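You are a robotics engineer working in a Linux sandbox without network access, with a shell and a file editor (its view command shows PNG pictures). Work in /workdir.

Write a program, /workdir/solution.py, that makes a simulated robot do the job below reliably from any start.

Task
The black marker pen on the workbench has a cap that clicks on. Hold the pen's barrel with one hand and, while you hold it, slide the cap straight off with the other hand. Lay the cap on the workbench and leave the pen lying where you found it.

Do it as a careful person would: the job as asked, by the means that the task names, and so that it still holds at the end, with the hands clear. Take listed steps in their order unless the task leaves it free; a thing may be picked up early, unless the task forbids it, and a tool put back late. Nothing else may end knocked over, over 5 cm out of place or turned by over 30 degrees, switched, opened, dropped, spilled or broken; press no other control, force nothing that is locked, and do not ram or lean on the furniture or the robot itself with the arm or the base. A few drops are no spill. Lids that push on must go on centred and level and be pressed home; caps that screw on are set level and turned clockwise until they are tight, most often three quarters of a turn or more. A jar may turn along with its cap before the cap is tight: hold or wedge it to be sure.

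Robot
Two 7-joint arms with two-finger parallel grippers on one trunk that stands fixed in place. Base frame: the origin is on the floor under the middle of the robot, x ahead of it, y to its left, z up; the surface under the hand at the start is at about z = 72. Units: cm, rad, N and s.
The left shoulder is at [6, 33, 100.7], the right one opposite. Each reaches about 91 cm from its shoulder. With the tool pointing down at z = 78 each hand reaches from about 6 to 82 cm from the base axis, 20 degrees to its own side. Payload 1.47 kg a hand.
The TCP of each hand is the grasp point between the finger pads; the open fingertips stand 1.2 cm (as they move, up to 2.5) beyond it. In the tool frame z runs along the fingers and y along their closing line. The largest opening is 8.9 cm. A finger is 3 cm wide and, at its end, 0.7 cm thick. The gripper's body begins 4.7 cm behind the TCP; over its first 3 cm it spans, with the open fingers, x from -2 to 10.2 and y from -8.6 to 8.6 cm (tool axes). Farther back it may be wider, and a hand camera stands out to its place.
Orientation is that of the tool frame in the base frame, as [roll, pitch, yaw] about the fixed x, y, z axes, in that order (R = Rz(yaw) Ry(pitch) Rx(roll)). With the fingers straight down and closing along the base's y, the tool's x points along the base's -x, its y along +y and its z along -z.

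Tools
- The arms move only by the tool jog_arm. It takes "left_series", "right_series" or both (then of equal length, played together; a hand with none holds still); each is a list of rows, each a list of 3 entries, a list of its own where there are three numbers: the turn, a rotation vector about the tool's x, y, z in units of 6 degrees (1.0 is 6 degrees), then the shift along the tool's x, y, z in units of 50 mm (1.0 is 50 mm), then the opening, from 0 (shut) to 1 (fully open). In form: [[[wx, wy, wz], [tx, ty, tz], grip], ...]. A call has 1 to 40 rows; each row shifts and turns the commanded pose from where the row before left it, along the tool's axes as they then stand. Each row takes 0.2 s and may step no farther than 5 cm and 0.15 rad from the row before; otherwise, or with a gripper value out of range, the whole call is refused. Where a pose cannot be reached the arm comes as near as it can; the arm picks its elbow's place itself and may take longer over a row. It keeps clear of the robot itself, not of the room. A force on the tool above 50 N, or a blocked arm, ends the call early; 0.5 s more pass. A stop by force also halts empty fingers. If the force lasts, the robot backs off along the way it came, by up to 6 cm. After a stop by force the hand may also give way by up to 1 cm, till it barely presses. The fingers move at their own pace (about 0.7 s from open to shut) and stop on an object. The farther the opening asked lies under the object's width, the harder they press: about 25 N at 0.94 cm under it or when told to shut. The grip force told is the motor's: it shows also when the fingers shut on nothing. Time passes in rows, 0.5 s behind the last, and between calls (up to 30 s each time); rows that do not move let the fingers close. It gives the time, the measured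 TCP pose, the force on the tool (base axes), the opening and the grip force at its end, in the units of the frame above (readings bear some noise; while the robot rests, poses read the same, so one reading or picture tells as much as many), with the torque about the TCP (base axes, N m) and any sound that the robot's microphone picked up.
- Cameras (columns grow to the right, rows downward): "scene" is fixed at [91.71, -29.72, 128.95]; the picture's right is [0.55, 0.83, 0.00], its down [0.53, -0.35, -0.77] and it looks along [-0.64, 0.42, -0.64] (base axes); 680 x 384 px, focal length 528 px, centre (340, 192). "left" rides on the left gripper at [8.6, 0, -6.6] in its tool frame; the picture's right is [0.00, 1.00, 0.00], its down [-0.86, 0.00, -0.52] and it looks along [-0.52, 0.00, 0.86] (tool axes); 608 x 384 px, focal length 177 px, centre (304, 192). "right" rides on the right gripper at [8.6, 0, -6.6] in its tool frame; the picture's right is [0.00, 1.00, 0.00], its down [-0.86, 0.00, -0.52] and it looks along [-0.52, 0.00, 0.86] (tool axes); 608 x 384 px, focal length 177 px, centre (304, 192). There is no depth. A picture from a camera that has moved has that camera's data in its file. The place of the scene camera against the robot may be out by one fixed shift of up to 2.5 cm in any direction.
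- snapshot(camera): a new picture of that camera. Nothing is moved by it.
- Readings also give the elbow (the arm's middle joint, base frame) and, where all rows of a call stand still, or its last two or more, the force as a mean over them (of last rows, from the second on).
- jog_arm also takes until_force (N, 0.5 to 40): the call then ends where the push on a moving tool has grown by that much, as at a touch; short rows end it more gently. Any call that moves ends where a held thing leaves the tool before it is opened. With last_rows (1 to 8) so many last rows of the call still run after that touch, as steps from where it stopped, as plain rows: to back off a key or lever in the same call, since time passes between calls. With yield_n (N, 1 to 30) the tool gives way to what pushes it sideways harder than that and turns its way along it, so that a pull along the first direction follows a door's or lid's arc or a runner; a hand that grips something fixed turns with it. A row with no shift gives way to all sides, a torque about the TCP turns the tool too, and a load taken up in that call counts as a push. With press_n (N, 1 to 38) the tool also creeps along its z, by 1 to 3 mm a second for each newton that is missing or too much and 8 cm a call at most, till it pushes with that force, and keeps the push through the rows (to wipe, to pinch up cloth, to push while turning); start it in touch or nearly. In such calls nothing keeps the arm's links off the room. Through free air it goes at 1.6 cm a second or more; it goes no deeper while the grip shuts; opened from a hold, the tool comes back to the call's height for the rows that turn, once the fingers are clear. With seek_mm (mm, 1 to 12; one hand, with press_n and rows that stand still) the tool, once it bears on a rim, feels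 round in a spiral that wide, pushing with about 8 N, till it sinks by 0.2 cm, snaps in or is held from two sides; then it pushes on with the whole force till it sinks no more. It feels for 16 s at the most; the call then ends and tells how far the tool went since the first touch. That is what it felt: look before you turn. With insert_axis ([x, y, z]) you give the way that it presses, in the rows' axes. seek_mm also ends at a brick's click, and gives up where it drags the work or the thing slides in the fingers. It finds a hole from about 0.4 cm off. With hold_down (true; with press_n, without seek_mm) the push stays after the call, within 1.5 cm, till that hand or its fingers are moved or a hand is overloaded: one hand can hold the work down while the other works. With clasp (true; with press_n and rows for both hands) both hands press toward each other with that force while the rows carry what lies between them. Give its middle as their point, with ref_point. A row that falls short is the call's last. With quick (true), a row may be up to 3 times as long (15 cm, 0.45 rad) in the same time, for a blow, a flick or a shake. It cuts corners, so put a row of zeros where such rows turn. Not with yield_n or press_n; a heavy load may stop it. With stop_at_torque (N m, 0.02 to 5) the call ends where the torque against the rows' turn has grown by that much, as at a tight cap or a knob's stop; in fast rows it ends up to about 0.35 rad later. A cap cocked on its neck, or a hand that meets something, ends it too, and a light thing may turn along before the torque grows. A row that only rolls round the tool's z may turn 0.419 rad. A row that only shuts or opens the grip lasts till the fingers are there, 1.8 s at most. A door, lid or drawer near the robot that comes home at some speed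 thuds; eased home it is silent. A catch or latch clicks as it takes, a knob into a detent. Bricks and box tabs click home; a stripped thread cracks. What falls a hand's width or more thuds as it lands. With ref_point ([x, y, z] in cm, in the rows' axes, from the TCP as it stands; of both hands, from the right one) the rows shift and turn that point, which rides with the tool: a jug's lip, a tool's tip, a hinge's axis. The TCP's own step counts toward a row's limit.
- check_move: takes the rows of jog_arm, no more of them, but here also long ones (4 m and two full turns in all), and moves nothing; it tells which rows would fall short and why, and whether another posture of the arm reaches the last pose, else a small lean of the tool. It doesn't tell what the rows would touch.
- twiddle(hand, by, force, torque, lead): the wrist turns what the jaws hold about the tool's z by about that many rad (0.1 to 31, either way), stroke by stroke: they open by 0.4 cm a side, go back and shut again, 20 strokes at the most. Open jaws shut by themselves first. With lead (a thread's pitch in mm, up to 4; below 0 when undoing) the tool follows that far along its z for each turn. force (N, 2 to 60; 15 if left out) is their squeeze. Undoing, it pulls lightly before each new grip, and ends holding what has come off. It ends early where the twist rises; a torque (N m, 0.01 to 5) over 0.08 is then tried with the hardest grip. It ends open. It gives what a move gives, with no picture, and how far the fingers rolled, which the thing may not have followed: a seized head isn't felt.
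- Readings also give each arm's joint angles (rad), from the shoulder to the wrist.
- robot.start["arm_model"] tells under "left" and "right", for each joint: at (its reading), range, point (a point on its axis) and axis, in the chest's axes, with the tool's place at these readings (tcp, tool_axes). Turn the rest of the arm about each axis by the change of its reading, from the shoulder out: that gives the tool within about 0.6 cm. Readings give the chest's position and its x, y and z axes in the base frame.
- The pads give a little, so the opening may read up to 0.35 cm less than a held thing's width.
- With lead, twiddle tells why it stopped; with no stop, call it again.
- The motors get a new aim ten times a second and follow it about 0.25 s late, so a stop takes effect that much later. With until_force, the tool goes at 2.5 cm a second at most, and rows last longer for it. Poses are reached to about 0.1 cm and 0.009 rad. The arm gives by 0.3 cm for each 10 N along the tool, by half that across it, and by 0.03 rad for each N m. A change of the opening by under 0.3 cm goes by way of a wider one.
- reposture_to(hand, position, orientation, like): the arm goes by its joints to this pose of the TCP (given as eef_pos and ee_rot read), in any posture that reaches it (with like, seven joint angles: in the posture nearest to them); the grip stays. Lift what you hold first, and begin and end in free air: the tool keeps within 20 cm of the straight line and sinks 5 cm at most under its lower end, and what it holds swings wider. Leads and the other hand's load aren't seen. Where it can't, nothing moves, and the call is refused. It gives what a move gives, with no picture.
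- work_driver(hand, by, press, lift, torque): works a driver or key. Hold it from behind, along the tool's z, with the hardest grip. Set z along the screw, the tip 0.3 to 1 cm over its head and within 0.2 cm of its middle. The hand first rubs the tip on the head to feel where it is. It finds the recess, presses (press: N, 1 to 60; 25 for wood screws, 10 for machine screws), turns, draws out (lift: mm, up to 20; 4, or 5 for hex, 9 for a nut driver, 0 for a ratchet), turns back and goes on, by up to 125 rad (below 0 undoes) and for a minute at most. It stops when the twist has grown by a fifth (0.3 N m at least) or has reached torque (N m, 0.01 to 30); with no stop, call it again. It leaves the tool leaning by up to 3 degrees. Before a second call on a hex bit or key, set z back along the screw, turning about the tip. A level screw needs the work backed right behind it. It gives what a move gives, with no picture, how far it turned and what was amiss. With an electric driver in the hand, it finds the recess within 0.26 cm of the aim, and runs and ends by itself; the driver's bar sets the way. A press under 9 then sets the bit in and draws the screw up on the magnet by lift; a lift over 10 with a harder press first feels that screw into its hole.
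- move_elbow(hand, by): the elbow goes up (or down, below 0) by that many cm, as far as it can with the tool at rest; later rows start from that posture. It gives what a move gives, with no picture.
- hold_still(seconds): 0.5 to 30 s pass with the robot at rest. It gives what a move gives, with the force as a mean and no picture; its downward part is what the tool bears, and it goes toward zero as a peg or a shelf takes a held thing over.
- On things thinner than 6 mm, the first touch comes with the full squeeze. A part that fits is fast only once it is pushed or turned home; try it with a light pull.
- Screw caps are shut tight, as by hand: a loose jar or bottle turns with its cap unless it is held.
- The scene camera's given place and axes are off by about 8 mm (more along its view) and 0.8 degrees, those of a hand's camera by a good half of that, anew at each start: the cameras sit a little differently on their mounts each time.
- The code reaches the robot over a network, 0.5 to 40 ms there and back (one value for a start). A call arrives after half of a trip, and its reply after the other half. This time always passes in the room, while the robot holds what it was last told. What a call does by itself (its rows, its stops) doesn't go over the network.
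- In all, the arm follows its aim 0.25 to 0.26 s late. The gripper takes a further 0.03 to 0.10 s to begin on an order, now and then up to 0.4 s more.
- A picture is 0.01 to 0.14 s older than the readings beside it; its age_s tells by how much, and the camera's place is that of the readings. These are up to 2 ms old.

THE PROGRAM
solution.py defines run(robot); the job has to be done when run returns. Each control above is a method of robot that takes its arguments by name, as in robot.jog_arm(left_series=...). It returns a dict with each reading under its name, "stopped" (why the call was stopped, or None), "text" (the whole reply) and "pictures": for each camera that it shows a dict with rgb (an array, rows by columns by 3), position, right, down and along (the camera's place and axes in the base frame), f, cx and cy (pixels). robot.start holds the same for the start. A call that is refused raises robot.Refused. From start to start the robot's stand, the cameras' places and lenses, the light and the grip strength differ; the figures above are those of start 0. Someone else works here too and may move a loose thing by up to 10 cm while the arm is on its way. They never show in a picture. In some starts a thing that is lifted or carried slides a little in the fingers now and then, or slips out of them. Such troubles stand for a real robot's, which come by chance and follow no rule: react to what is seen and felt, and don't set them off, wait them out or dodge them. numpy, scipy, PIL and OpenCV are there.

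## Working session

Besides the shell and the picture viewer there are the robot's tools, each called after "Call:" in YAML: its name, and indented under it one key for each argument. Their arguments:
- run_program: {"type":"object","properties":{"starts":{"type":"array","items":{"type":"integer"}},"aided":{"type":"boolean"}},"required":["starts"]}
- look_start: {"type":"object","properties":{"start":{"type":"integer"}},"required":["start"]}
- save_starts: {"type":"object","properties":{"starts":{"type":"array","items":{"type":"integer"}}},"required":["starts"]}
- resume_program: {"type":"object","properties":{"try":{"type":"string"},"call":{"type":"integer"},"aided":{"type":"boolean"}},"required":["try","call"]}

Start 0 reads:
clock: 0.0
left_eef_pos: [52.22, 19.91, 97.2]
left_ee_rot: [3.141, 0.0, -3.141]
left_wrist_force: [0.6, 0.7, 0.5]
left_wrist_torque: [0.01, 0.0, -0.01]
left_finger_gap: 8.88
left_grip_force: 0.0
left_joint angles: [0.063, 0.033, 0.216, 1.988, -0.009, 1.121, -2.859]
left_elbow: [11.87, 31.62, 129.78]
right_eef_pos: [56.81, -23.45, 95.4]
right_ee_rot: [3.141, 0.0, 3.141]
right_wrist_force: [0.0, 1.0, 0.5]
right_wrist_torque: [0.01, -0.02, 0.02]
right_finger_gap: 8.87
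right_grip_force: 0.1
right_joint angles: [-0.988, 0.663, 1.464, 1.831, -0.688, 1.302, -2.478]
right_elbow: [20.78, -45.39, 123.25]
chest position: [-0.02, 0.01, 100.69]
chest axes: [[1.0, -0.0002, 0.0], [0.0002, 1.0, 0.0], [0.0, 0.0, 1.0]]
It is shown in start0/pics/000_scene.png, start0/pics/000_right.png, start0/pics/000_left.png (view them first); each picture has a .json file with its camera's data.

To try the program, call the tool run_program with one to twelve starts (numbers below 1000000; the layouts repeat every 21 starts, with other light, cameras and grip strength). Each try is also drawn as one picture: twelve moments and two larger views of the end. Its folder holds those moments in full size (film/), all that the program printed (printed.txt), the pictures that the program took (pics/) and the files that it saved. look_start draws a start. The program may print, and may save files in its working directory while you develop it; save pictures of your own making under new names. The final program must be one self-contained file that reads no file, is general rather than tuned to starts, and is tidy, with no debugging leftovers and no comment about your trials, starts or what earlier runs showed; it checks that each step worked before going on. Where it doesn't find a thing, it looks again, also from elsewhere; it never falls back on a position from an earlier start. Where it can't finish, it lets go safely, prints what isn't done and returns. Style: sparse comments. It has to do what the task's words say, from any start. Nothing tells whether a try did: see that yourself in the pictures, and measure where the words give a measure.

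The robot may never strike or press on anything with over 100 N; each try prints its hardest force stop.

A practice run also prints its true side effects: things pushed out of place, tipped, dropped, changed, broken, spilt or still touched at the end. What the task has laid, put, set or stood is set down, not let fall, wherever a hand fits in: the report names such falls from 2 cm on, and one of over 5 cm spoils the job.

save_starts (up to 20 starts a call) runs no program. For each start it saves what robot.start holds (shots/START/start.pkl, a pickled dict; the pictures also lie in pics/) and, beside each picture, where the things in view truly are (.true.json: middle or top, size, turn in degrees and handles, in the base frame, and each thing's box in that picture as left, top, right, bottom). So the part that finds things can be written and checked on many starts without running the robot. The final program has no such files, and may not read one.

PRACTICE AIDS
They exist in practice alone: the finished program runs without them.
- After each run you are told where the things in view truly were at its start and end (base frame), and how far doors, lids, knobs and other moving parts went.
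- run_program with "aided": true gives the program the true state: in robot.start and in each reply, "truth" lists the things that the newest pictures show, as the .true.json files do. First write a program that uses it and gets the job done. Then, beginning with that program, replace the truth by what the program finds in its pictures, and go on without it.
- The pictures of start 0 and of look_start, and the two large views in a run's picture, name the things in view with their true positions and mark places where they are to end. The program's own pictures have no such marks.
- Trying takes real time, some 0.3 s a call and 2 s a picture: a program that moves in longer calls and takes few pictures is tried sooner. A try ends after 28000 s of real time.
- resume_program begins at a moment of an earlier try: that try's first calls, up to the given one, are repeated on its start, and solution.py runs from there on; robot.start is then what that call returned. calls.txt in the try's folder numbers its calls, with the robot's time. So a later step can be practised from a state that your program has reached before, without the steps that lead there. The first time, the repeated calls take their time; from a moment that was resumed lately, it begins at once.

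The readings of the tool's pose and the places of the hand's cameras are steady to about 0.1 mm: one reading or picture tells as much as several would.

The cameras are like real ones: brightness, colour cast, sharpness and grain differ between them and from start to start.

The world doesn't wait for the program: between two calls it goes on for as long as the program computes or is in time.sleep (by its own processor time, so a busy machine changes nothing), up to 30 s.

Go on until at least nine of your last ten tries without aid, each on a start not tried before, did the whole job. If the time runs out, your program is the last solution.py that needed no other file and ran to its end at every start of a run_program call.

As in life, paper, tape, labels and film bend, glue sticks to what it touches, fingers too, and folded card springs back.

```bash
cd /workdir; ls -laR . | head -50; cat start0/pics/*.json; nproc; python -V
```

```text
.:
total 16
drwxr-xr-x  4 agent agent 4096 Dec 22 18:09 .
drwxr-xr-x 22 root  root  4096 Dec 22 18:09 ..
drwxr-xr-x  2 agent agent 4096 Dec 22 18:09 pics
drwxr-xr-x  3 agent agent 4096 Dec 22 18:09 start0

./pics:
total 8
drwxr-xr-x 2 agent agent 4096 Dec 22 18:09 .
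drwxr-xr-x 4 agent agent 4096 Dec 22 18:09 ..

./start0:
total 12
drwxr-xr-x 3 agent agent 4096 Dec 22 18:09 .
drwxr-xr-x 4 agent agent 4096 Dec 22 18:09 ..
drwxr-xr-x 2 agent agent 4096 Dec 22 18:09 pics

./start0/pics:
total 944
drwxr-xr-x 2 agent agent   4096 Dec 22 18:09 .
drwxr-xr-x 3 agent agent   4096 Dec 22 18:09 ..
-rw-r--r-- 1 agent agent    187 Jan  1  1970 000_left.json
-rw-r--r-- 1 agent agent 303416 Jan  1  1970 000_left.png
-rw-r--r-- 1 agent agent    193 Jan  1  1970 000_right.json
-rw-r--r-- 1 agent agent 302415 Jan  1  1970 000_right.png
-rw-r--r-- 1 agent agent    196 Jan  1  1970 000_scene.json
-rw-r--r-- 1 agent agent 332571 Jan  1  1970 000_scene.png
{"position": [43.61, 19.91, 103.8], "right": [0.0003, 1.0, 0.0002], "down": [0.856, -0.0004, 0.5169], "along": [0.5169, 0.0, -0.856], "f": 177.1, "cx": 304.0, "cy": 192.0, "age_s": 0.026}{"position": [48.12, -23.44, 101.98], "right": [0.0009, 1.0, 0.0002], "down": [0.856, -0.0009, 0.5169], "along": [0.5169, -0.0003, -0.856], "f": 177.1, "cx": 304.0, "cy": 192.0, "age_s": 0.043}{"position": [91.71, -29.72, 128.95], "right": [0.5509, 0.8346, 0.0], "down": [0.5327, -0.3516, -0.7698], "along": [-0.6425, 0.4241, -0.6382], "f": 527.5, "cx": 340.0, "cy": 192.0, "age_s": 0.089}2
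Python 3.13.15
```

View /workdir/start0/pics/000_scene.png

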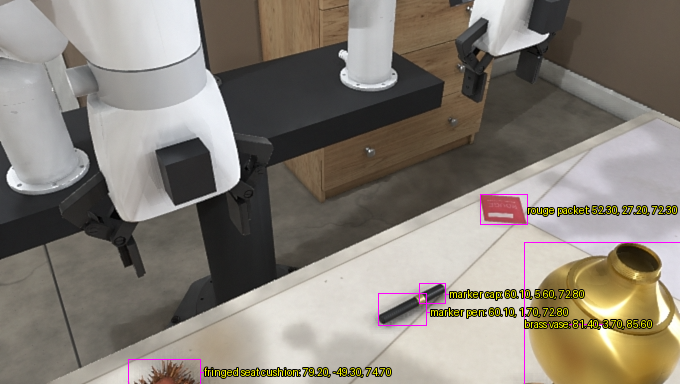

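View /workdir/start0/pics/000_right.png

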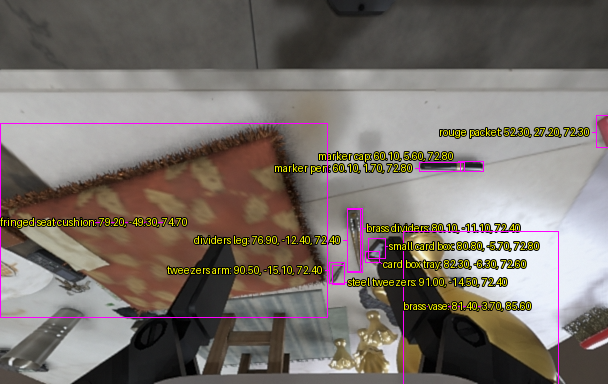

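View /workdir/start0/pics/000_left.png

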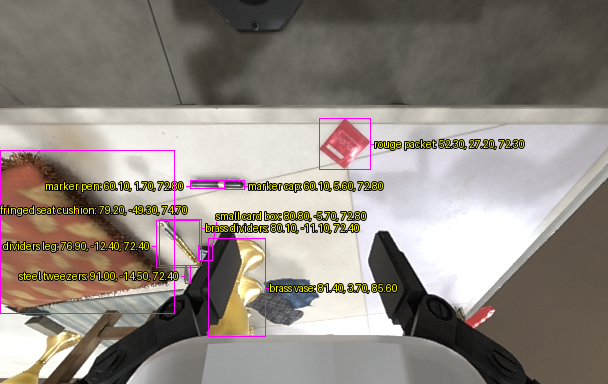

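Call:
save_starts:
  starts: [0,1,2,3,4,5,6,7,8,9,10,11,12,13,14,15,16,17,18,19]

```text
shots/0: start.pkl, pics/000_scene.true.json, pics/000_right.true.json, pics/000_left.true.json
shots/1: start.pkl, pics/000_scene.true.json, pics/000_right.true.json, pics/000_left.true.json
shots/2: start.pkl, pics/000_scene.true.json, pics/000_right.true.json, pics/000_left.true.json
shots/3: start.pkl, pics/000_scene.true.json, pics/000_right.true.json, pics/000_left.true.json
shots/4: start.pkl, pics/000_scene.true.json, pics/000_right.true.json, pics/000_left.true.json
shots/5: start.pkl, pics/000_scene.true.json, pics/000_right.true.json, pics/000_left.true.json
shots/6: start.pkl, pics/000_scene.true.json, pics/000_right.true.json, pics/000_left.true.json
shots/7: start.pkl, pics/000_scene.true.json, pics/000_right.true.json, pics/000_left.true.json
shots/8: start.pkl, pics/000_scene.true.json, pics/000_right.true.json, pics/000_left.true.json
shots/9: start.pkl, pics/000_scene.true.json, pics/000_right.true.json, pics/000_left.true.json
shots/10: start.pkl, pics/000_scene.true.json, pics/000_right.true.json, pics/000_left.true.json
shots/11: start.pkl, pics/000_scene.true.json, pics/000_right.true.json, pics/000_left.true.json
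shots/12: start.pkl, pics/000_scene.true.json, pics/000_right.true.json, pics/000_left.true.json
shots/13: start.pkl, pics/000_scene.true.json, pics/000_right.true.json, pics/000_left.true.json
shots/14: start.pkl, pics/000_scene.true.json, pics/000_right.true.json, pics/000_left.true.json
shots/15: start.pkl, pics/000_scene.true.json, pics/000_right.true.json, pics/000_left.true.json
shots/16: start.pkl, pics/000_scene.true.json, pics/000_right.true.json, pics/000_left.true.json
shots/17: start.pkl, pics/000_scene.true.json, pics/000_right.true.json, pics/000_left.true.json
shots/18: start.pkl, pics/000_scene.true.json, pics/000_right.true.json, pics/000_left.true.json
shots/19: start.pkl, pics/000_scene.true.json, pics/000_right.true.json, pics/000_left.true.json
```

```bash
cd /workdir; ls -R shots/0; cat shots/0/pics/000_left.true.json; python -c "
import pickle,numpy as np
s=pickle.load(open('shots/0/start.pkl','rb'))
for k,v in s.items():
    if k=='pictures':
        for c,p in v.items(): print(c,{a:(b if a!='rgb' else b.shape) for a,b in p.items()})
    else: print(k,repr(v))
"
```

```text
shots/0:
pics
start.pkl

shots/0/pics:
000_left.json
000_left.png
000_left.true.json
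000_right.json
000_right.png
000_right.true.json
000_scene.json
000_scene.png
000_scene.true.json
{"time_s": 0.0, "things": [{"name": "marker pen", "centre": [60.1, 1.7, 72.8], "size": [1.5, 1.5, 9.4], "yaw": 0.0, "tilt": 89, "foot_top_z": [71.7, 73.8], "box": [190, 180, 224, 188]}, {"name": "rouge packet", "centre": [52.3, 27.2, 72.3], "size": [6.6, 6.8, 0.7], "yaw": -128.0, "tilt": 0, "foot_top_z": [72.0, 72.7], "box": [319, 118, 370, 169]}, {"name": "marker cap", "centre": [60.1, 5.6, 72.8], "size": [1.7, 1.8, 3.6], "yaw": 0.0, "tilt": 90, "foot_top_z": [71.6, 73.9], "box": [224, 180, 244, 189]}, {"name": "dividers leg", "centre": [76.9, -12.4, 72.4], "moves": "turns", "axis": [0.0, 0.0, -1.0], "pivot": [70.8, -13.5, 71.9], "now": 0.0, "shut_open": [0.0, 70.0], "box": [156, 220, 199, 267]}, {"name": "brass dividers", "centre": [80.1, -11.1, 72.4], "size": [21.7, 2.3, 0.8], "yaw": 14.0, "tilt": 0, "foot_top_z": [72.0, 72.8], "box": [159, 219, 201, 265]}, {"name": "brass vase", "centre": [81.4, 3.7, 85.6], "size": [11.9, 11.9, 27.3], "yaw": 10.0, "tilt": 0, "foot_top_z": [72.0, 99.3], "box": [208, 238, 265, 336]}, {"name": "small card box", "centre": [80.8, -5.7, 72.8], "size": [4.0, 3.6, 1.6], "yaw": -22.0, "tilt": 0, "foot_top_z": [72.0, 73.6], "box": [198, 245, 212, 260]}, {"name": "card box tray", "centre": [82.3, -6.3, 72.6], "moves": "slides", "axis": [0.93, -0.37, 0.0], "now": 1.7, "shut_open": [0.0, 3.2]}, {"name": "fringed seat cushion", "centre": [79.2, -49.3, 74.7], "corners": [[103.2, -69.9, 73.8], [89.6, -19.3, 73.8], [54.4, -28.8, 73.8], [67.9, -79.3, 73.8]], "top_z": 77.9, "box": [0, 150, 174, 313]}, {"name": "tweezers arm", "centre": [90.5, -15.1, 72.4], "moves": "turns", "axis": [0.0, 0.0, 1.0], "pivot": [86.4, -13.5, 71.9], "now": -0.0, "shut_open": [0.0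, 6.0]}, {"name": "steel tweezers", "centre": [91.0, -14.5, 72.4], "size": [9.5, 0.6, 0.9], "yaw": -16.0, "tilt": 0, "foot_top_z": [72.0, 72.9], "box": [185, 265, 190, 283]}]}stopped None
text 'clock: 0.0\nleft_eef_pos: [52.22, 19.91, 97.2]\nleft_ee_rot: [3.141, 0.0, -3.141]\nleft_wrist_force: [0.6, 0.7, 0.5]\nleft_wrist_torque: [0.01, 0.0, -0.01]\nleft_finger_gap: 8.88\nleft_grip_force: 0.0\nleft_joint angles: [0.063, 0.033, 0.216, 1.988, -0.009, 1.121, -2.859]\nleft_elbow: [11.87, 31.62, 129.78]\nright_eef_pos: [56.81, -23.45, 95.4]\nright_ee_rot: [3.141, 0.0, 3.141]\nright_wrist_force: [0.0, 1.0, 0.5]\nright_wrist_torque: [0.01, -0.02, 0.02]\nright_finger_gap: 8.87\nright_grip_force: 0.1\nright_joint angles: [-0.988, 0.663, 1.464, 1.831, -0.688, 1.302, -2.478]\nright_elbow: [20.78, -45.39, 123.25]\nchest position: [-0.02, 0.01, 100.69]\nchest axes: [[1.0, -0.0002, 0.0], [0.0002, 1.0, 0.0], [0.0, 0.0, 1.0]]'
clock 0.0
left_eef_pos [52.22, 19.91, 97.2]
left_ee_rot [3.141, 0.0, -3.141]
left_wrist_force [0.6, 0.7, 0.5]
left_wrist_torque [0.01, 0.0, -0.01]
left_finger_gap 8.88
left_grip_force 0.0
left_joint angles [0.063, 0.033, 0.216, 1.988, -0.009, 1.121, -2.859]
left_elbow [11.87, 31.62, 129.78]
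right_eef_pos [56.81, -23.45, 95.4]
right_ee_rot [3.141, 0.0, 3.141]
right_wrist_force [0.0, 1.0, 0.5]
right_wrist_torque [0.01, -0.02, 0.02]
right_finger_gap 8.87
right_grip_force 0.1
right_joint angles [-0.988, 0.663, 1.464, 1.831, -0.688, 1.302, -2.478]
right_elbow [20.78, -45.39, 123.25]
chest position [-0.02, 0.01, 100.69]
chest axes [[1.0, -0.0002, 0.0], [0.0002, 1.0, 0.0], [0.0, 0.0, 1.0]]
scene {'position': array([ 91.71, -29.72, 128.95]), 'right': array([0.5509, 0.8346, 0.    ]), 'down': array([ 0.5327, -0.3516, -0.7698]), 'along': array([-0.6425,  0.4241, -0.6382]), 'f': 527.5, 'cx': 340.0, 'cy': 192.0, 'age_s': 0.089, 'rgb': (384, 680, 3)}
right {'position': array([ 48.12, -23.44, 101.98]), 'right': array([9.e-04, 1.e+00, 2.e-04]), 'down': array([ 0.856 , -0.0009,  0.5169]), 'along': array([ 5.169e-01, -3.000e-04, -8.560e-01]), 'f': 177.1, 'cx': 304.0, 'cy': 192.0, 'age_s': 0.043, 'rgb': (384, 608, 3)}
left {'position': array([ 43.61,  19.91, 103.8 ]), 'right': array([3.e-04, 1.e+00, 2.e-04]), 'down': array([ 8.560e-01, -4.000e-04,  5.169e-01]), 'along': array([ 0.5169,  0.    , -0.856 ]), 'f': 177.1, 'cx': 304.0, 'cy': 192.0, 'age_s': 0.026, 'rgb': (384, 608, 3)}
arm_model {'left': {'at': [0.06283, 0.03403, 0.21607, 1.98776, -0.00803, 1.12068, -2.85955], 'range': [[-3.05433, 3.05433], [-2.02458, 2.05949], [-3.05433, 3.05433], [-0.05236, 3.15905], [-3.05433, 3.05433], [-1.65806, 3.10669], [-3.05433, 3.05433]], 'point': [[6.0, 33.0, 0.0], [6.0, 33.0, 0.0], [6.99, 32.94, 29.28], [12.04, 31.49, 29.11], [44.91, 22.02, 21.18], [44.91, 22.02, 21.18], [52.21, 19.91, 11.48]], 'axis': [[0.0, 0.0, -1.0], [0.0629, 0.998, 0.0], [-0.0339, 0.0021, -0.9994], [0.2752, 0.9614, -0.0073], [-0.8647, 0.2508, 0.4351], [0.2786, 0.9604, 0.0], [0.0, 0.0, 1.0]], 'slides': [False, False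, False, False, False, False, False], 'tcp': [52.21, 19.91, -3.5], 'tool_axes': [[-1.0, 0.0002, 0.0], [0.0002, 1.0, 0.0], [0.0, 0.0, -1.0]]}, 'right': {'at': [-0.98768, 0.66288, 1.46381, 1.83102, -0.68783, 1.30114, -2.47819], 'range': [[-3.05433, 3.05433], [-2.02458, 2.05949], [-3.05433, 3.05433], [-0.05236, 3.15905], [-3.05433, 3.05433], [-1.65806, 3.10669], [-3.05433, 3.05433]], 'point': [[6.0, -33.0, 0.0], [6.0, -33.0, 0.0], [15.93, -48.05, 23.09], [20.53, -45.55, 22.75], [50.83, -28.12, 19.4], [50.83, -28.12, 19.4], [56.82, -23.44, 9.7]], 'axis': [[0.0, 0.0, 1.0], [0.8347, 0.5507, 0.0], [0.3389, -0.5137, 0.7882], [-0.3424, 0.713, 0.6119], [0.7596, 0.5934, -0.2664], [-0.6156, 0.788, 0.0], [0.0, 0.0, -1.0]], 'slides': [False, False, False, False, False, False, False], 'tcp': [56.82, -23.44, -5.28], 'tool_axes': [[-1.0, 0.0003, 0.0], [0.0003, 1.0, 0.0], [0.0, 0.0, -1.0]]}}
```

Call:
save_starts:
  starts: [20,21,22,23,24,25,26,27,28,29,30,31,32,33,34,35,36,37,38,39]

```text
shots/20: start.pkl, pics/000_scene.true.json, pics/000_right.true.json, pics/000_left.true.json
shots/21: start.pkl, pics/000_scene.true.json, pics/000_right.true.json, pics/000_left.true.json
shots/22: start.pkl, pics/000_scene.true.json, pics/000_right.true.json, pics/000_left.true.json
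shots/23: start.pkl, pics/000_scene.true.json, pics/000_right.true.json, pics/000_left.true.json
shots/24: start.pkl, pics/000_scene.true.json, pics/000_right.true.json, pics/000_left.true.json
shots/25: start.pkl, pics/000_scene.true.json, pics/000_right.true.json, pics/000_left.true.json
shots/26: start.pkl, pics/000_scene.true.json, pics/000_right.true.json, pics/000_left.true.json
shots/27: start.pkl, pics/000_scene.true.json, pics/000_right.true.json, pics/000_left.true.json
shots/28: start.pkl, pics/000_scene.true.json, pics/000_right.true.json, pics/000_left.true.json
shots/29: start.pkl, pics/000_scene.true.json, pics/000_right.true.json, pics/000_left.true.json
shots/30: start.pkl, pics/000_scene.true.json, pics/000_right.true.json, pics/000_left.true.json
shots/31: start.pkl, pics/000_scene.true.json, pics/000_right.true.json, pics/000_left.true.json
shots/32: start.pkl, pics/000_scene.true.json, pics/000_right.true.json, pics/000_left.true.json
shots/33: start.pkl, pics/000_scene.true.json, pics/000_right.true.json, pics/000_left.true.json
shots/34: start.pkl, pics/000_scene.true.json, pics/000_right.true.json, pics/000_left.true.json
shots/35: start.pkl, pics/000_scene.true.json, pics/000_right.true.json, pics/000_left.true.json
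shots/36: start.pkl, pics/000_scene.true.json, pics/000_right.true.json, pics/000_left.true.json
shots/37: start.pkl, pics/000_scene.true.json, pics/000_right.true.json, pics/000_left.true.json
shots/38: start.pkl, pics/000_scene.true.json, pics/000_right.true.json, pics/000_left.true.json
shots/39: start.pkl, pics/000_scene.true.json, pics/000_right.true.json, pics/000_left.true.json
```

```bash
cd /workdir; mkdir -p dev; cat > dev/ov.py <<'E'
import pickle,json,numpy as np,cv2,glob
for i in range(40):
    s=pickle.load(open(f'shots/{i}/start.pkl','rb'))
    th={}
    seen=[]
    for c in ['scene','left','right']:
        for t in json.load(open(f'shots/{i}/pics/000_{c}.true.json'))['things']:
            th[t['name']]=t
            if t['name']=='marker pen' and 'box' in t: seen.append(c)
    p=th.get('marker pen');c=th.get('marker cap')
    print(i,{k:v for k,v in p.items() if k not in('name','box')},{k:v for k,v in c.items() if k not in('name','box')},seen,s['left_eef_pos'],s['right_eef_pos'])
for g in range(0,21,3):
    rows=[]
    for i in range(g,g+3):
        s=pickle.load(open(f'shots/{i}/start.pkl','rb'))
        im=np.hstack([s['pictures'][c]['rgb'] for c in ['scene','right','left']]).copy()
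        cv2.putText(im,str(i),(5,25),0,0.9,(255,0,0),2)
        rows.append(im)
    cv2.imwrite(f'dev/ov{g}.png',np.vstack(rows)[:,:,::-1])
E
python dev/ov.py
```

```text
0 {'centre': [60.1, 1.7, 72.8], 'size': [1.5, 1.5, 9.4], 'yaw': 0.0, 'tilt': 89, 'foot_top_z': [71.7, 73.8]} {'centre': [60.1, 5.6, 72.8], 'size': [1.7, 1.8, 3.6], 'yaw': 0.0, 'tilt': 90, 'foot_top_z': [71.6, 73.9]} ['scene', 'left', 'right'] [52.22, 19.91, 97.2] [56.81, -23.45, 95.4]
1 {'centre': [50.1, 1.7, 72.8], 'size': [1.5, 1.5, 9.4], 'yaw': 0.0, 'tilt': 89, 'foot_top_z': [71.7, 73.8]} {'centre': [50.1, 5.6, 72.8], 'size': [1.7, 1.8, 3.6], 'yaw': 0.0, 'tilt': 90, 'foot_top_z': [71.6, 73.9]} ['scene', 'left', 'right'] [41.39, 20.73, 102.61] [43.11, -16.82, 100.42]
2 {'centre': [55.1, 1.7, 72.8], 'size': [1.5, 1.5, 9.4], 'yaw': 0.0, 'tilt': 89, 'foot_top_z': [71.7, 73.8]} {'centre': [55.1, 5.6, 72.8], 'size': [1.7, 1.8, 3.6], 'yaw': 0.0, 'tilt': 90, 'foot_top_z': [71.6, 73.9]} ['scene', 'left', 'right'] [47.85, 23.76, 98.39] [56.81, -29.7, 101.37]
3 {'centre': [60.1, 1.7, 72.8], 'size': [1.5, 1.5, 9.4], 'yaw': 0.0, 'tilt': 89, 'foot_top_z': [71.7, 73.8]} {'centre': [60.1, 5.6, 72.8], 'size': [1.7, 1.8, 3.6], 'yaw': 0.0, 'tilt': 90, 'foot_top_z': [71.6, 73.9]} ['scene', 'left', 'right'] [48.86, 21.56, 97.04] [58.61, -25.94, 97.11]
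4 {'centre': [50.1, 1.7, 72.8], 'size': [1.5, 1.5, 9.4], 'yaw': 0.0, 'tilt': 89, 'foot_top_z': [71.7, 73.8]} {'centre': [50.1, 5.6, 72.8], 'size': [1.7, 1.8, 3.6], 'yaw': 0.0, 'tilt': 90, 'foot_top_z': [71.6, 73.9]} ['scene', 'left', 'right'] [43.53, 15.67, 102.39] [42.43, -18.48, 101.26]
5 {'centre': [55.1, 1.7, 72.8], 'size': [1.5, 1.5, 9.4], 'yaw': 0.0, 'tilt': 89, 'foot_top_z': [71.7, 73.8]} {'centre': [55.1, 5.6, 72.8], 'size': [1.7, 1.8, 3.6], 'yaw': 0.0, 'tilt': 90, 'foot_top_z': [71.6, 73.9]} ['scene', 'left', 'right'] [48.69, 21.93, 96.07] [41.45, -20.61, 102.62]
6 {'centre': [50.1, 1.7, 72.8], 'size': [1.5, 1.5, 9.4], 'yaw': 0.0, 'tilt': 89, 'foot_top_z': [71.7, 73.8]} {'centre': [50.1, 5.6, 72.8], 'size': [1.7, 1.8, 3.6], 'yaw': 0.0, 'tilt': 90, 'foot_top_z': [71.6, 73.9]} ['scene', 'left', 'right'] [54.6, 20.87, 93.74] [44.39, -13.07, 99.51]
7 {'centre': [55.1, 1.7, 72.8], 'size': [1.5, 1.5, 9.4], 'yaw': 0.0, 'tilt': 89, 'foot_top_z': [71.7, 73.8]} {'centre': [55.1, 5.6, 72.8], 'size': [1.7, 1.8, 3.6], 'yaw': 0.0, 'tilt': 90, 'foot_top_z': [71.6, 73.9]} ['scene', 'left', 'right'] [43.41, 16.05, 100.46] [53.04, -18.88, 97.26]
8 {'centre': [50.1, 1.7, 72.8], 'size': [1.5, 1.5, 9.4], 'yaw': 0.0, 'tilt': 89, 'foot_top_z': [71.7, 73.8]} {'centre': [50.1, 5.6, 72.8], 'size': [1.7, 1.8, 3.6], 'yaw': 0.0, 'tilt': 90, 'foot_top_z': [71.6, 73.9]} ['scene', 'left', 'right'] [41.64, 20.21, 102.62] [48.48, -22.07, 99.07]
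9 {'centre': [55.1, 1.7, 72.8], 'size': [1.5, 1.5, 9.4], 'yaw': 0.0, 'tilt': 89, 'foot_top_z': [71.7, 73.8]} {'centre': [55.1, 5.6, 72.8], 'size': [1.7, 1.8, 3.6], 'yaw': 0.0, 'tilt': 90, 'foot_top_z': [71.6, 73.9]} ['scene', 'left', 'right'] [50.64, 19.1, 95.79] [46.56, -21.01, 98.32]
10 {'centre': [55.1, 1.7, 72.8], 'size': [1.5, 1.5, 9.4], 'yaw': 0.0, 'tilt': 89, 'foot_top_z': [71.7, 73.8]} {'centre': [55.1, 5.6, 72.8], 'size': [1.7, 1.8, 3.6], 'yaw': 0.0, 'tilt': 90, 'foot_top_z': [71.6, 73.9]} ['scene', 'left', 'right'] [51.29, 19.89, 95.29] [51.83, -19.37, 91.82]
11 {'centre': [55.1, 1.7, 72.8], 'size': [1.5, 1.5, 9.4], 'yaw': 0.0, 'tilt': 89, 'foot_top_z': [71.7, 73.8]} {'centre': [55.1, 5.6, 72.8], 'size': [1.7, 1.8, 3.6], 'yaw': 0.0, 'tilt': 90, 'foot_top_z': [71.6, 73.9]} ['scene', 'left', 'right'] [43.31, 16.29, 99.58] [42.09, -19.24, 101.78]
12 {'centre': [55.1, 1.7, 72.8], 'size': [1.5, 1.5, 9.4], 'yaw': 0.0, 'tilt': 89, 'foot_top_z': [71.7, 73.8]} {'centre': [55.1, 5.6, 72.8], 'size': [1.7, 1.8, 3.6], 'yaw': 0.0, 'tilt': 90, 'foot_top_z': [71.6, 73.9]} ['scene', 'left', 'right'] [48.34, 18.68, 97.34] [52.21, -18.8, 96.32]
13 {'centre': [55.1, 1.7, 72.8], 'size': [1.5, 1.5, 9.4], 'yaw': 0.0, 'tilt': 89, 'foot_top_z': [71.7, 73.8]} {'centre': [55.1, 5.6, 72.8], 'size': [1.7, 1.8, 3.6], 'yaw': 0.0, 'tilt': 90, 'foot_top_z': [71.6, 73.9]} ['scene', 'left', 'right'] [40.89, 21.68, 102.62] [52.99, -24.32, 94.8]
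14 {'centre': [55.1, 1.7, 72.8], 'size': [1.5, 1.5, 9.4], 'yaw': 0.0, 'tilt': 89, 'foot_top_z': [71.7, 73.8]} {'centre': [55.1, 5.6, 72.8], 'size': [1.7, 1.8, 3.6], 'yaw': 0.0, 'tilt': 90, 'foot_top_z': [71.6, 73.9]} ['scene', 'left', 'right'] [52.99, 19.53, 92.24] [43.2, -16.63, 102.07]
15 {'centre': [55.1, 1.7, 72.8], 'size': [1.5, 1.5, 9.4], 'yaw': 0.0, 'tilt': 89, 'foot_top_z': [71.7, 73.8]} {'centre': [55.1, 5.6, 72.8], 'size': [1.7, 1.8, 3.6], 'yaw': 0.0, 'tilt': 90, 'foot_top_z': [71.6, 73.9]} ['scene', 'left', 'right'] [43.77, 24.02, 102.13] [51.05, -25.23, 91.74]
16 {'centre': [55.1, 1.7, 72.8], 'size': [1.5, 1.5, 9.4], 'yaw': 0.0, 'tilt': 89, 'foot_top_z': [71.7, 73.8]} {'centre': [55.1, 5.6, 72.8], 'size': [1.7, 1.8, 3.6], 'yaw': 0.0, 'tilt': 90, 'foot_top_z': [71.6, 73.9]} ['scene', 'left', 'right'] [46.92, 25.56, 97.82] [52.67, -26.75, 101.33]
17 {'centre': [55.1, 1.7, 72.8], 'size': [1.5, 1.5, 9.4], 'yaw': 0.0, 'tilt': 89, 'foot_top_z': [71.7, 73.8]} {'centre': [55.1, 5.6, 72.8], 'size': [1.7, 1.8, 3.6], 'yaw': 0.0, 'tilt': 90, 'foot_top_z': [71.6, 73.9]} ['scene', 'left', 'right'] [59.39, 21.8, 94.83] [43.79, -14.94, 101.7]
18 {'centre': [55.1, 1.7, 72.8], 'size': [1.5, 1.5, 9.4], 'yaw': 0.0, 'tilt': 89, 'foot_top_z': [71.7, 73.8]} {'centre': [55.1, 5.6, 72.8], 'size': [1.7, 1.8, 3.6], 'yaw': 0.0, 'tilt': 90, 'foot_top_z': [71.6, 73.9]} ['scene', 'left', 'right'] [41.73, 19.99, 102.03] [58.58, -23.22, 95.93]
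19 {'centre': [55.1, 1.7, 72.8], 'size': [1.5, 1.5, 9.4], 'yaw': 0.0, 'tilt': 89, 'foot_top_z': [71.7, 73.8]} {'centre': [55.1, 5.6, 72.8], 'size': [1.7, 1.8, 3.6], 'yaw': 0.0, 'tilt': 90, 'foot_top_z': [71.6, 73.9]} ['scene', 'left', 'right'] [48.81, 21.68, 97.7] [59.42, -19.34, 95.29]
20 {'centre': [55.1, 1.7, 72.8], 'size': [1.5, 1.5, 9.4], 'yaw': 0.0, 'tilt': 89, 'foot_top_z': [71.7, 73.8]} {'centre': [55.1, 5.6, 72.8], 'size': [1.7, 1.8, 3.6], 'yaw': 0.0, 'tilt': 90, 'foot_top_z': [71.6, 73.9]} ['scene', 'left', 'right'] [57.18, 32.19, 99.0] [59.39, -18.71, 95.76]
21 {'centre': [60.1, 1.7, 72.8], 'size': [1.5, 1.5, 9.4], 'yaw': 0.0, 'tilt': 89, 'foot_top_z': [71.7, 73.8]} {'centre': [60.1, 5.6, 72.8], 'size': [1.7, 1.8, 3.6], 'yaw': 0.0, 'tilt': 90, 'foot_top_z': [71.6, 73.9]} ['scene', 'left', 'right'] [47.45, 25.01, 96.77] [59.23, -24.89, 98.3]
22 {'centre': [50.1, 1.7, 72.8], 'size': [1.5, 1.5, 9.4], 'yaw': 0.0, 'tilt': 89, 'foot_top_z': [71.7, 73.8]} {'centre': [50.1, 5.6, 72.8], 'size': [1.7, 1.8, 3.6], 'yaw': 0.0, 'tilt': 90, 'foot_top_z': [71.6, 73.9]} ['scene', 'left', 'right'] [48.01, 23.42, 94.37] [50.09, -21.37, 92.86]
23 {'centre': [55.1, 1.7, 72.8], 'size': [1.5, 1.5, 9.4], 'yaw': 0.0, 'tilt': 89, 'foot_top_z': [71.7, 73.8]} {'centre': [55.1, 5.6, 72.8], 'size': [1.7, 1.8, 3.6], 'yaw': 0.0, 'tilt': 90, 'foot_top_z': [71.6, 73.9]} ['scene', 'left', 'right'] [58.13, 31.52, 101.23] [59.21, -22.68, 93.95]
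24 {'centre': [60.1, 1.7, 72.8], 'size': [1.5, 1.5, 9.4], 'yaw': 0.0, 'tilt': 89, 'foot_top_z': [71.7, 73.8]} {'centre': [60.1, 5.6, 72.8], 'size': [1.7, 1.8, 3.6], 'yaw': 0.0, 'tilt': 90, 'foot_top_z': [71.6, 73.9]} ['scene', 'left', 'right'] [55.13, 20.64, 93.23] [42.95, -17.18, 100.78]
25 {'centre': [50.1, 1.7, 72.8], 'size': [1.5, 1.5, 9.4], 'yaw': 0.0, 'tilt': 89, 'foot_top_z': [71.7, 73.8]} {'centre': [50.1, 5.6, 72.8], 'size': [1.7, 1.8, 3.6], 'yaw': 0.0, 'tilt': 90, 'foot_top_z': [71.6, 73.9]} ['scene', 'left', 'right'] [47.38, 24.7, 97.76] [43.75, -15.11, 102.21]
26 {'centre': [55.1, 1.7, 72.8], 'size': [1.5, 1.5, 9.4], 'yaw': 0.0, 'tilt': 89, 'foot_top_z': [71.7, 73.8]} {'centre': [55.1, 5.6, 72.8], 'size': [1.7, 1.8, 3.6], 'yaw': 0.0, 'tilt': 90, 'foot_top_z': [71.6, 73.9]} ['scene', 'left', 'right'] [43.66, 15.38, 100.77] [51.89, -19.92, 94.12]
27 {'centre': [50.1, 1.7, 72.8], 'size': [1.5, 1.5, 9.4], 'yaw': 0.0, 'tilt': 89, 'foot_top_z': [71.7, 73.8]} {'centre': [50.1, 5.6, 72.8], 'size': [1.7, 1.8, 3.6], 'yaw': 0.0, 'tilt': 90, 'foot_top_z': [71.6, 73.9]} ['scene', 'left', 'right'] [49.93, 17.43, 97.9] [55.19, -18.42, 98.08]
28 {'centre': [55.1, 1.7, 72.8], 'size': [1.5, 1.5, 9.4], 'yaw': 0.0, 'tilt': 89, 'foot_top_z': [71.7, 73.8]} {'centre': [55.1, 5.6, 72.8], 'size': [1.7, 1.8, 3.6], 'yaw': 0.0, 'tilt': 90, 'foot_top_z': [71.6, 73.9]} ['scene', 'left', 'right'] [59.0, 24.8, 92.39] [44.14, -13.9, 98.76]
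29 {'centre': [50.1, 1.7, 72.8], 'size': [1.5, 1.5, 9.4], 'yaw': 0.0, 'tilt': 89, 'foot_top_z': [71.7, 73.8]} {'centre': [50.1, 5.6, 72.8], 'size': [1.7, 1.8, 3.6], 'yaw': 0.0, 'tilt': 90, 'foot_top_z': [71.6, 73.9]} ['scene', 'left', 'right'] [44.96, 21.93, 100.73] [50.39, -18.88, 94.24]
30 {'centre': [55.1, 1.7, 72.8], 'size': [1.5, 1.5, 9.4], 'yaw': 0.0, 'tilt': 89, 'foot_top_z': [71.7, 73.8]} {'centre': [55.1, 5.6, 72.8], 'size': [1.7, 1.8, 3.6], 'yaw': 0.0, 'tilt': 90, 'foot_top_z': [71.6, 73.9]} ['scene', 'left', 'right'] [62.1, 23.57, 92.06] [60.47, -22.92, 93.47]
31 {'centre': [55.1, 1.7, 72.8], 'size': [1.5, 1.5, 9.4], 'yaw': 0.0, 'tilt': 89, 'foot_top_z': [71.7, 73.8]} {'centre': [55.1, 5.6, 72.8], 'size': [1.7, 1.8, 3.6], 'yaw': 0.0, 'tilt': 90, 'foot_top_z': [71.6, 73.9]} ['scene', 'left', 'right'] [60.68, 21.29, 97.95] [60.48, -26.42, 97.64]
32 {'centre': [55.1, 1.7, 72.8], 'size': [1.5, 1.5, 9.4], 'yaw': 0.0, 'tilt': 89, 'foot_top_z': [71.7, 73.8]} {'centre': [55.1, 5.6, 72.8], 'size': [1.7, 1.8, 3.6], 'yaw': 0.0, 'tilt': 90, 'foot_top_z': [71.6, 73.9]} ['scene', 'left', 'right'] [58.31, 20.29, 95.7] [55.15, -18.85, 93.85]
33 {'centre': [55.1, 1.7, 72.8], 'size': [1.5, 1.5, 9.4], 'yaw': 0.0, 'tilt': 89, 'foot_top_z': [71.7, 73.8]} {'centre': [55.1, 5.6, 72.8], 'size': [1.7, 1.8, 3.6], 'yaw': 0.0, 'tilt': 90, 'foot_top_z': [71.6, 73.9]} ['scene', 'left', 'right'] [43.64, 15.34, 99.51] [46.03, -21.88, 99.98]
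34 {'centre': [55.1, 1.7, 72.8], 'size': [1.5, 1.5, 9.4], 'yaw': 0.0, 'tilt': 89, 'foot_top_z': [71.7, 73.8]} {'centre': [55.1, 5.6, 72.8], 'size': [1.7, 1.8, 3.6], 'yaw': 0.0, 'tilt': 90, 'foot_top_z': [71.6, 73.9]} ['scene', 'left', 'right'] [42.02, 19.44, 101.87] [49.6, -22.77, 95.4]
35 {'centre': [55.1, 1.7, 72.8], 'size': [1.5, 1.5, 9.4], 'yaw': 0.0, 'tilt': 89, 'foot_top_z': [71.7, 73.8]} {'centre': [55.1, 5.6, 72.8], 'size': [1.7, 1.8, 3.6], 'yaw': 0.0, 'tilt': 90, 'foot_top_z': [71.6, 73.9]} ['scene', 'left', 'right'] [40.84, 21.79, 102.6] [49.14, -24.0, 94.25]
36 {'centre': [55.1, 1.7, 72.8], 'size': [1.5, 1.5, 9.4], 'yaw': 0.0, 'tilt': 89, 'foot_top_z': [71.7, 73.8]} {'centre': [55.1, 5.6, 72.8], 'size': [1.7, 1.8, 3.6], 'yaw': 0.0, 'tilt': 90, 'foot_top_z': [71.6, 73.9]} ['scene', 'left', 'right'] [49.37, 16.55, 93.79] [51.86, -17.02, 96.53]
37 {'centre': [55.1, 1.7, 72.8], 'size': [1.5, 1.5, 9.4], 'yaw': 0.0, 'tilt': 89, 'foot_top_z': [71.7, 73.8]} {'centre': [55.1, 5.6, 72.8], 'size': [1.7, 1.8, 3.6], 'yaw': 0.0, 'tilt': 90, 'foot_top_z': [71.6, 73.9]} ['scene', 'left', 'right'] [40.84, 21.78, 102.62] [49.51, -25.39, 99.34]
38 {'centre': [55.1, 1.7, 72.8], 'size': [1.5, 1.5, 9.4], 'yaw': 0.0, 'tilt': 89, 'foot_top_z': [71.7, 73.8]} {'centre': [55.1, 5.6, 72.8], 'size': [1.7, 1.8, 3.6], 'yaw': 0.0, 'tilt': 90, 'foot_top_z': [71.6, 73.9]} ['scene', 'left', 'right'] [40.93, 21.61, 102.6] [44.04, -14.22, 101.53]
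39 {'centre': [55.1, 1.7, 72.8], 'size': [1.5, 1.5, 9.4], 'yaw': 0.0, 'tilt': 89, 'foot_top_z': [71.7, 73.8]} {'centre': [55.1, 5.6, 72.8], 'size': [1.7, 1.8, 3.6], 'yaw': 0.0, 'tilt': 90, 'foot_top_z': [71.6, 73.9]} ['scene', 'left', 'right'] [49.12, 20.97, 98.12] [42.06, -19.29, 101.42]
```

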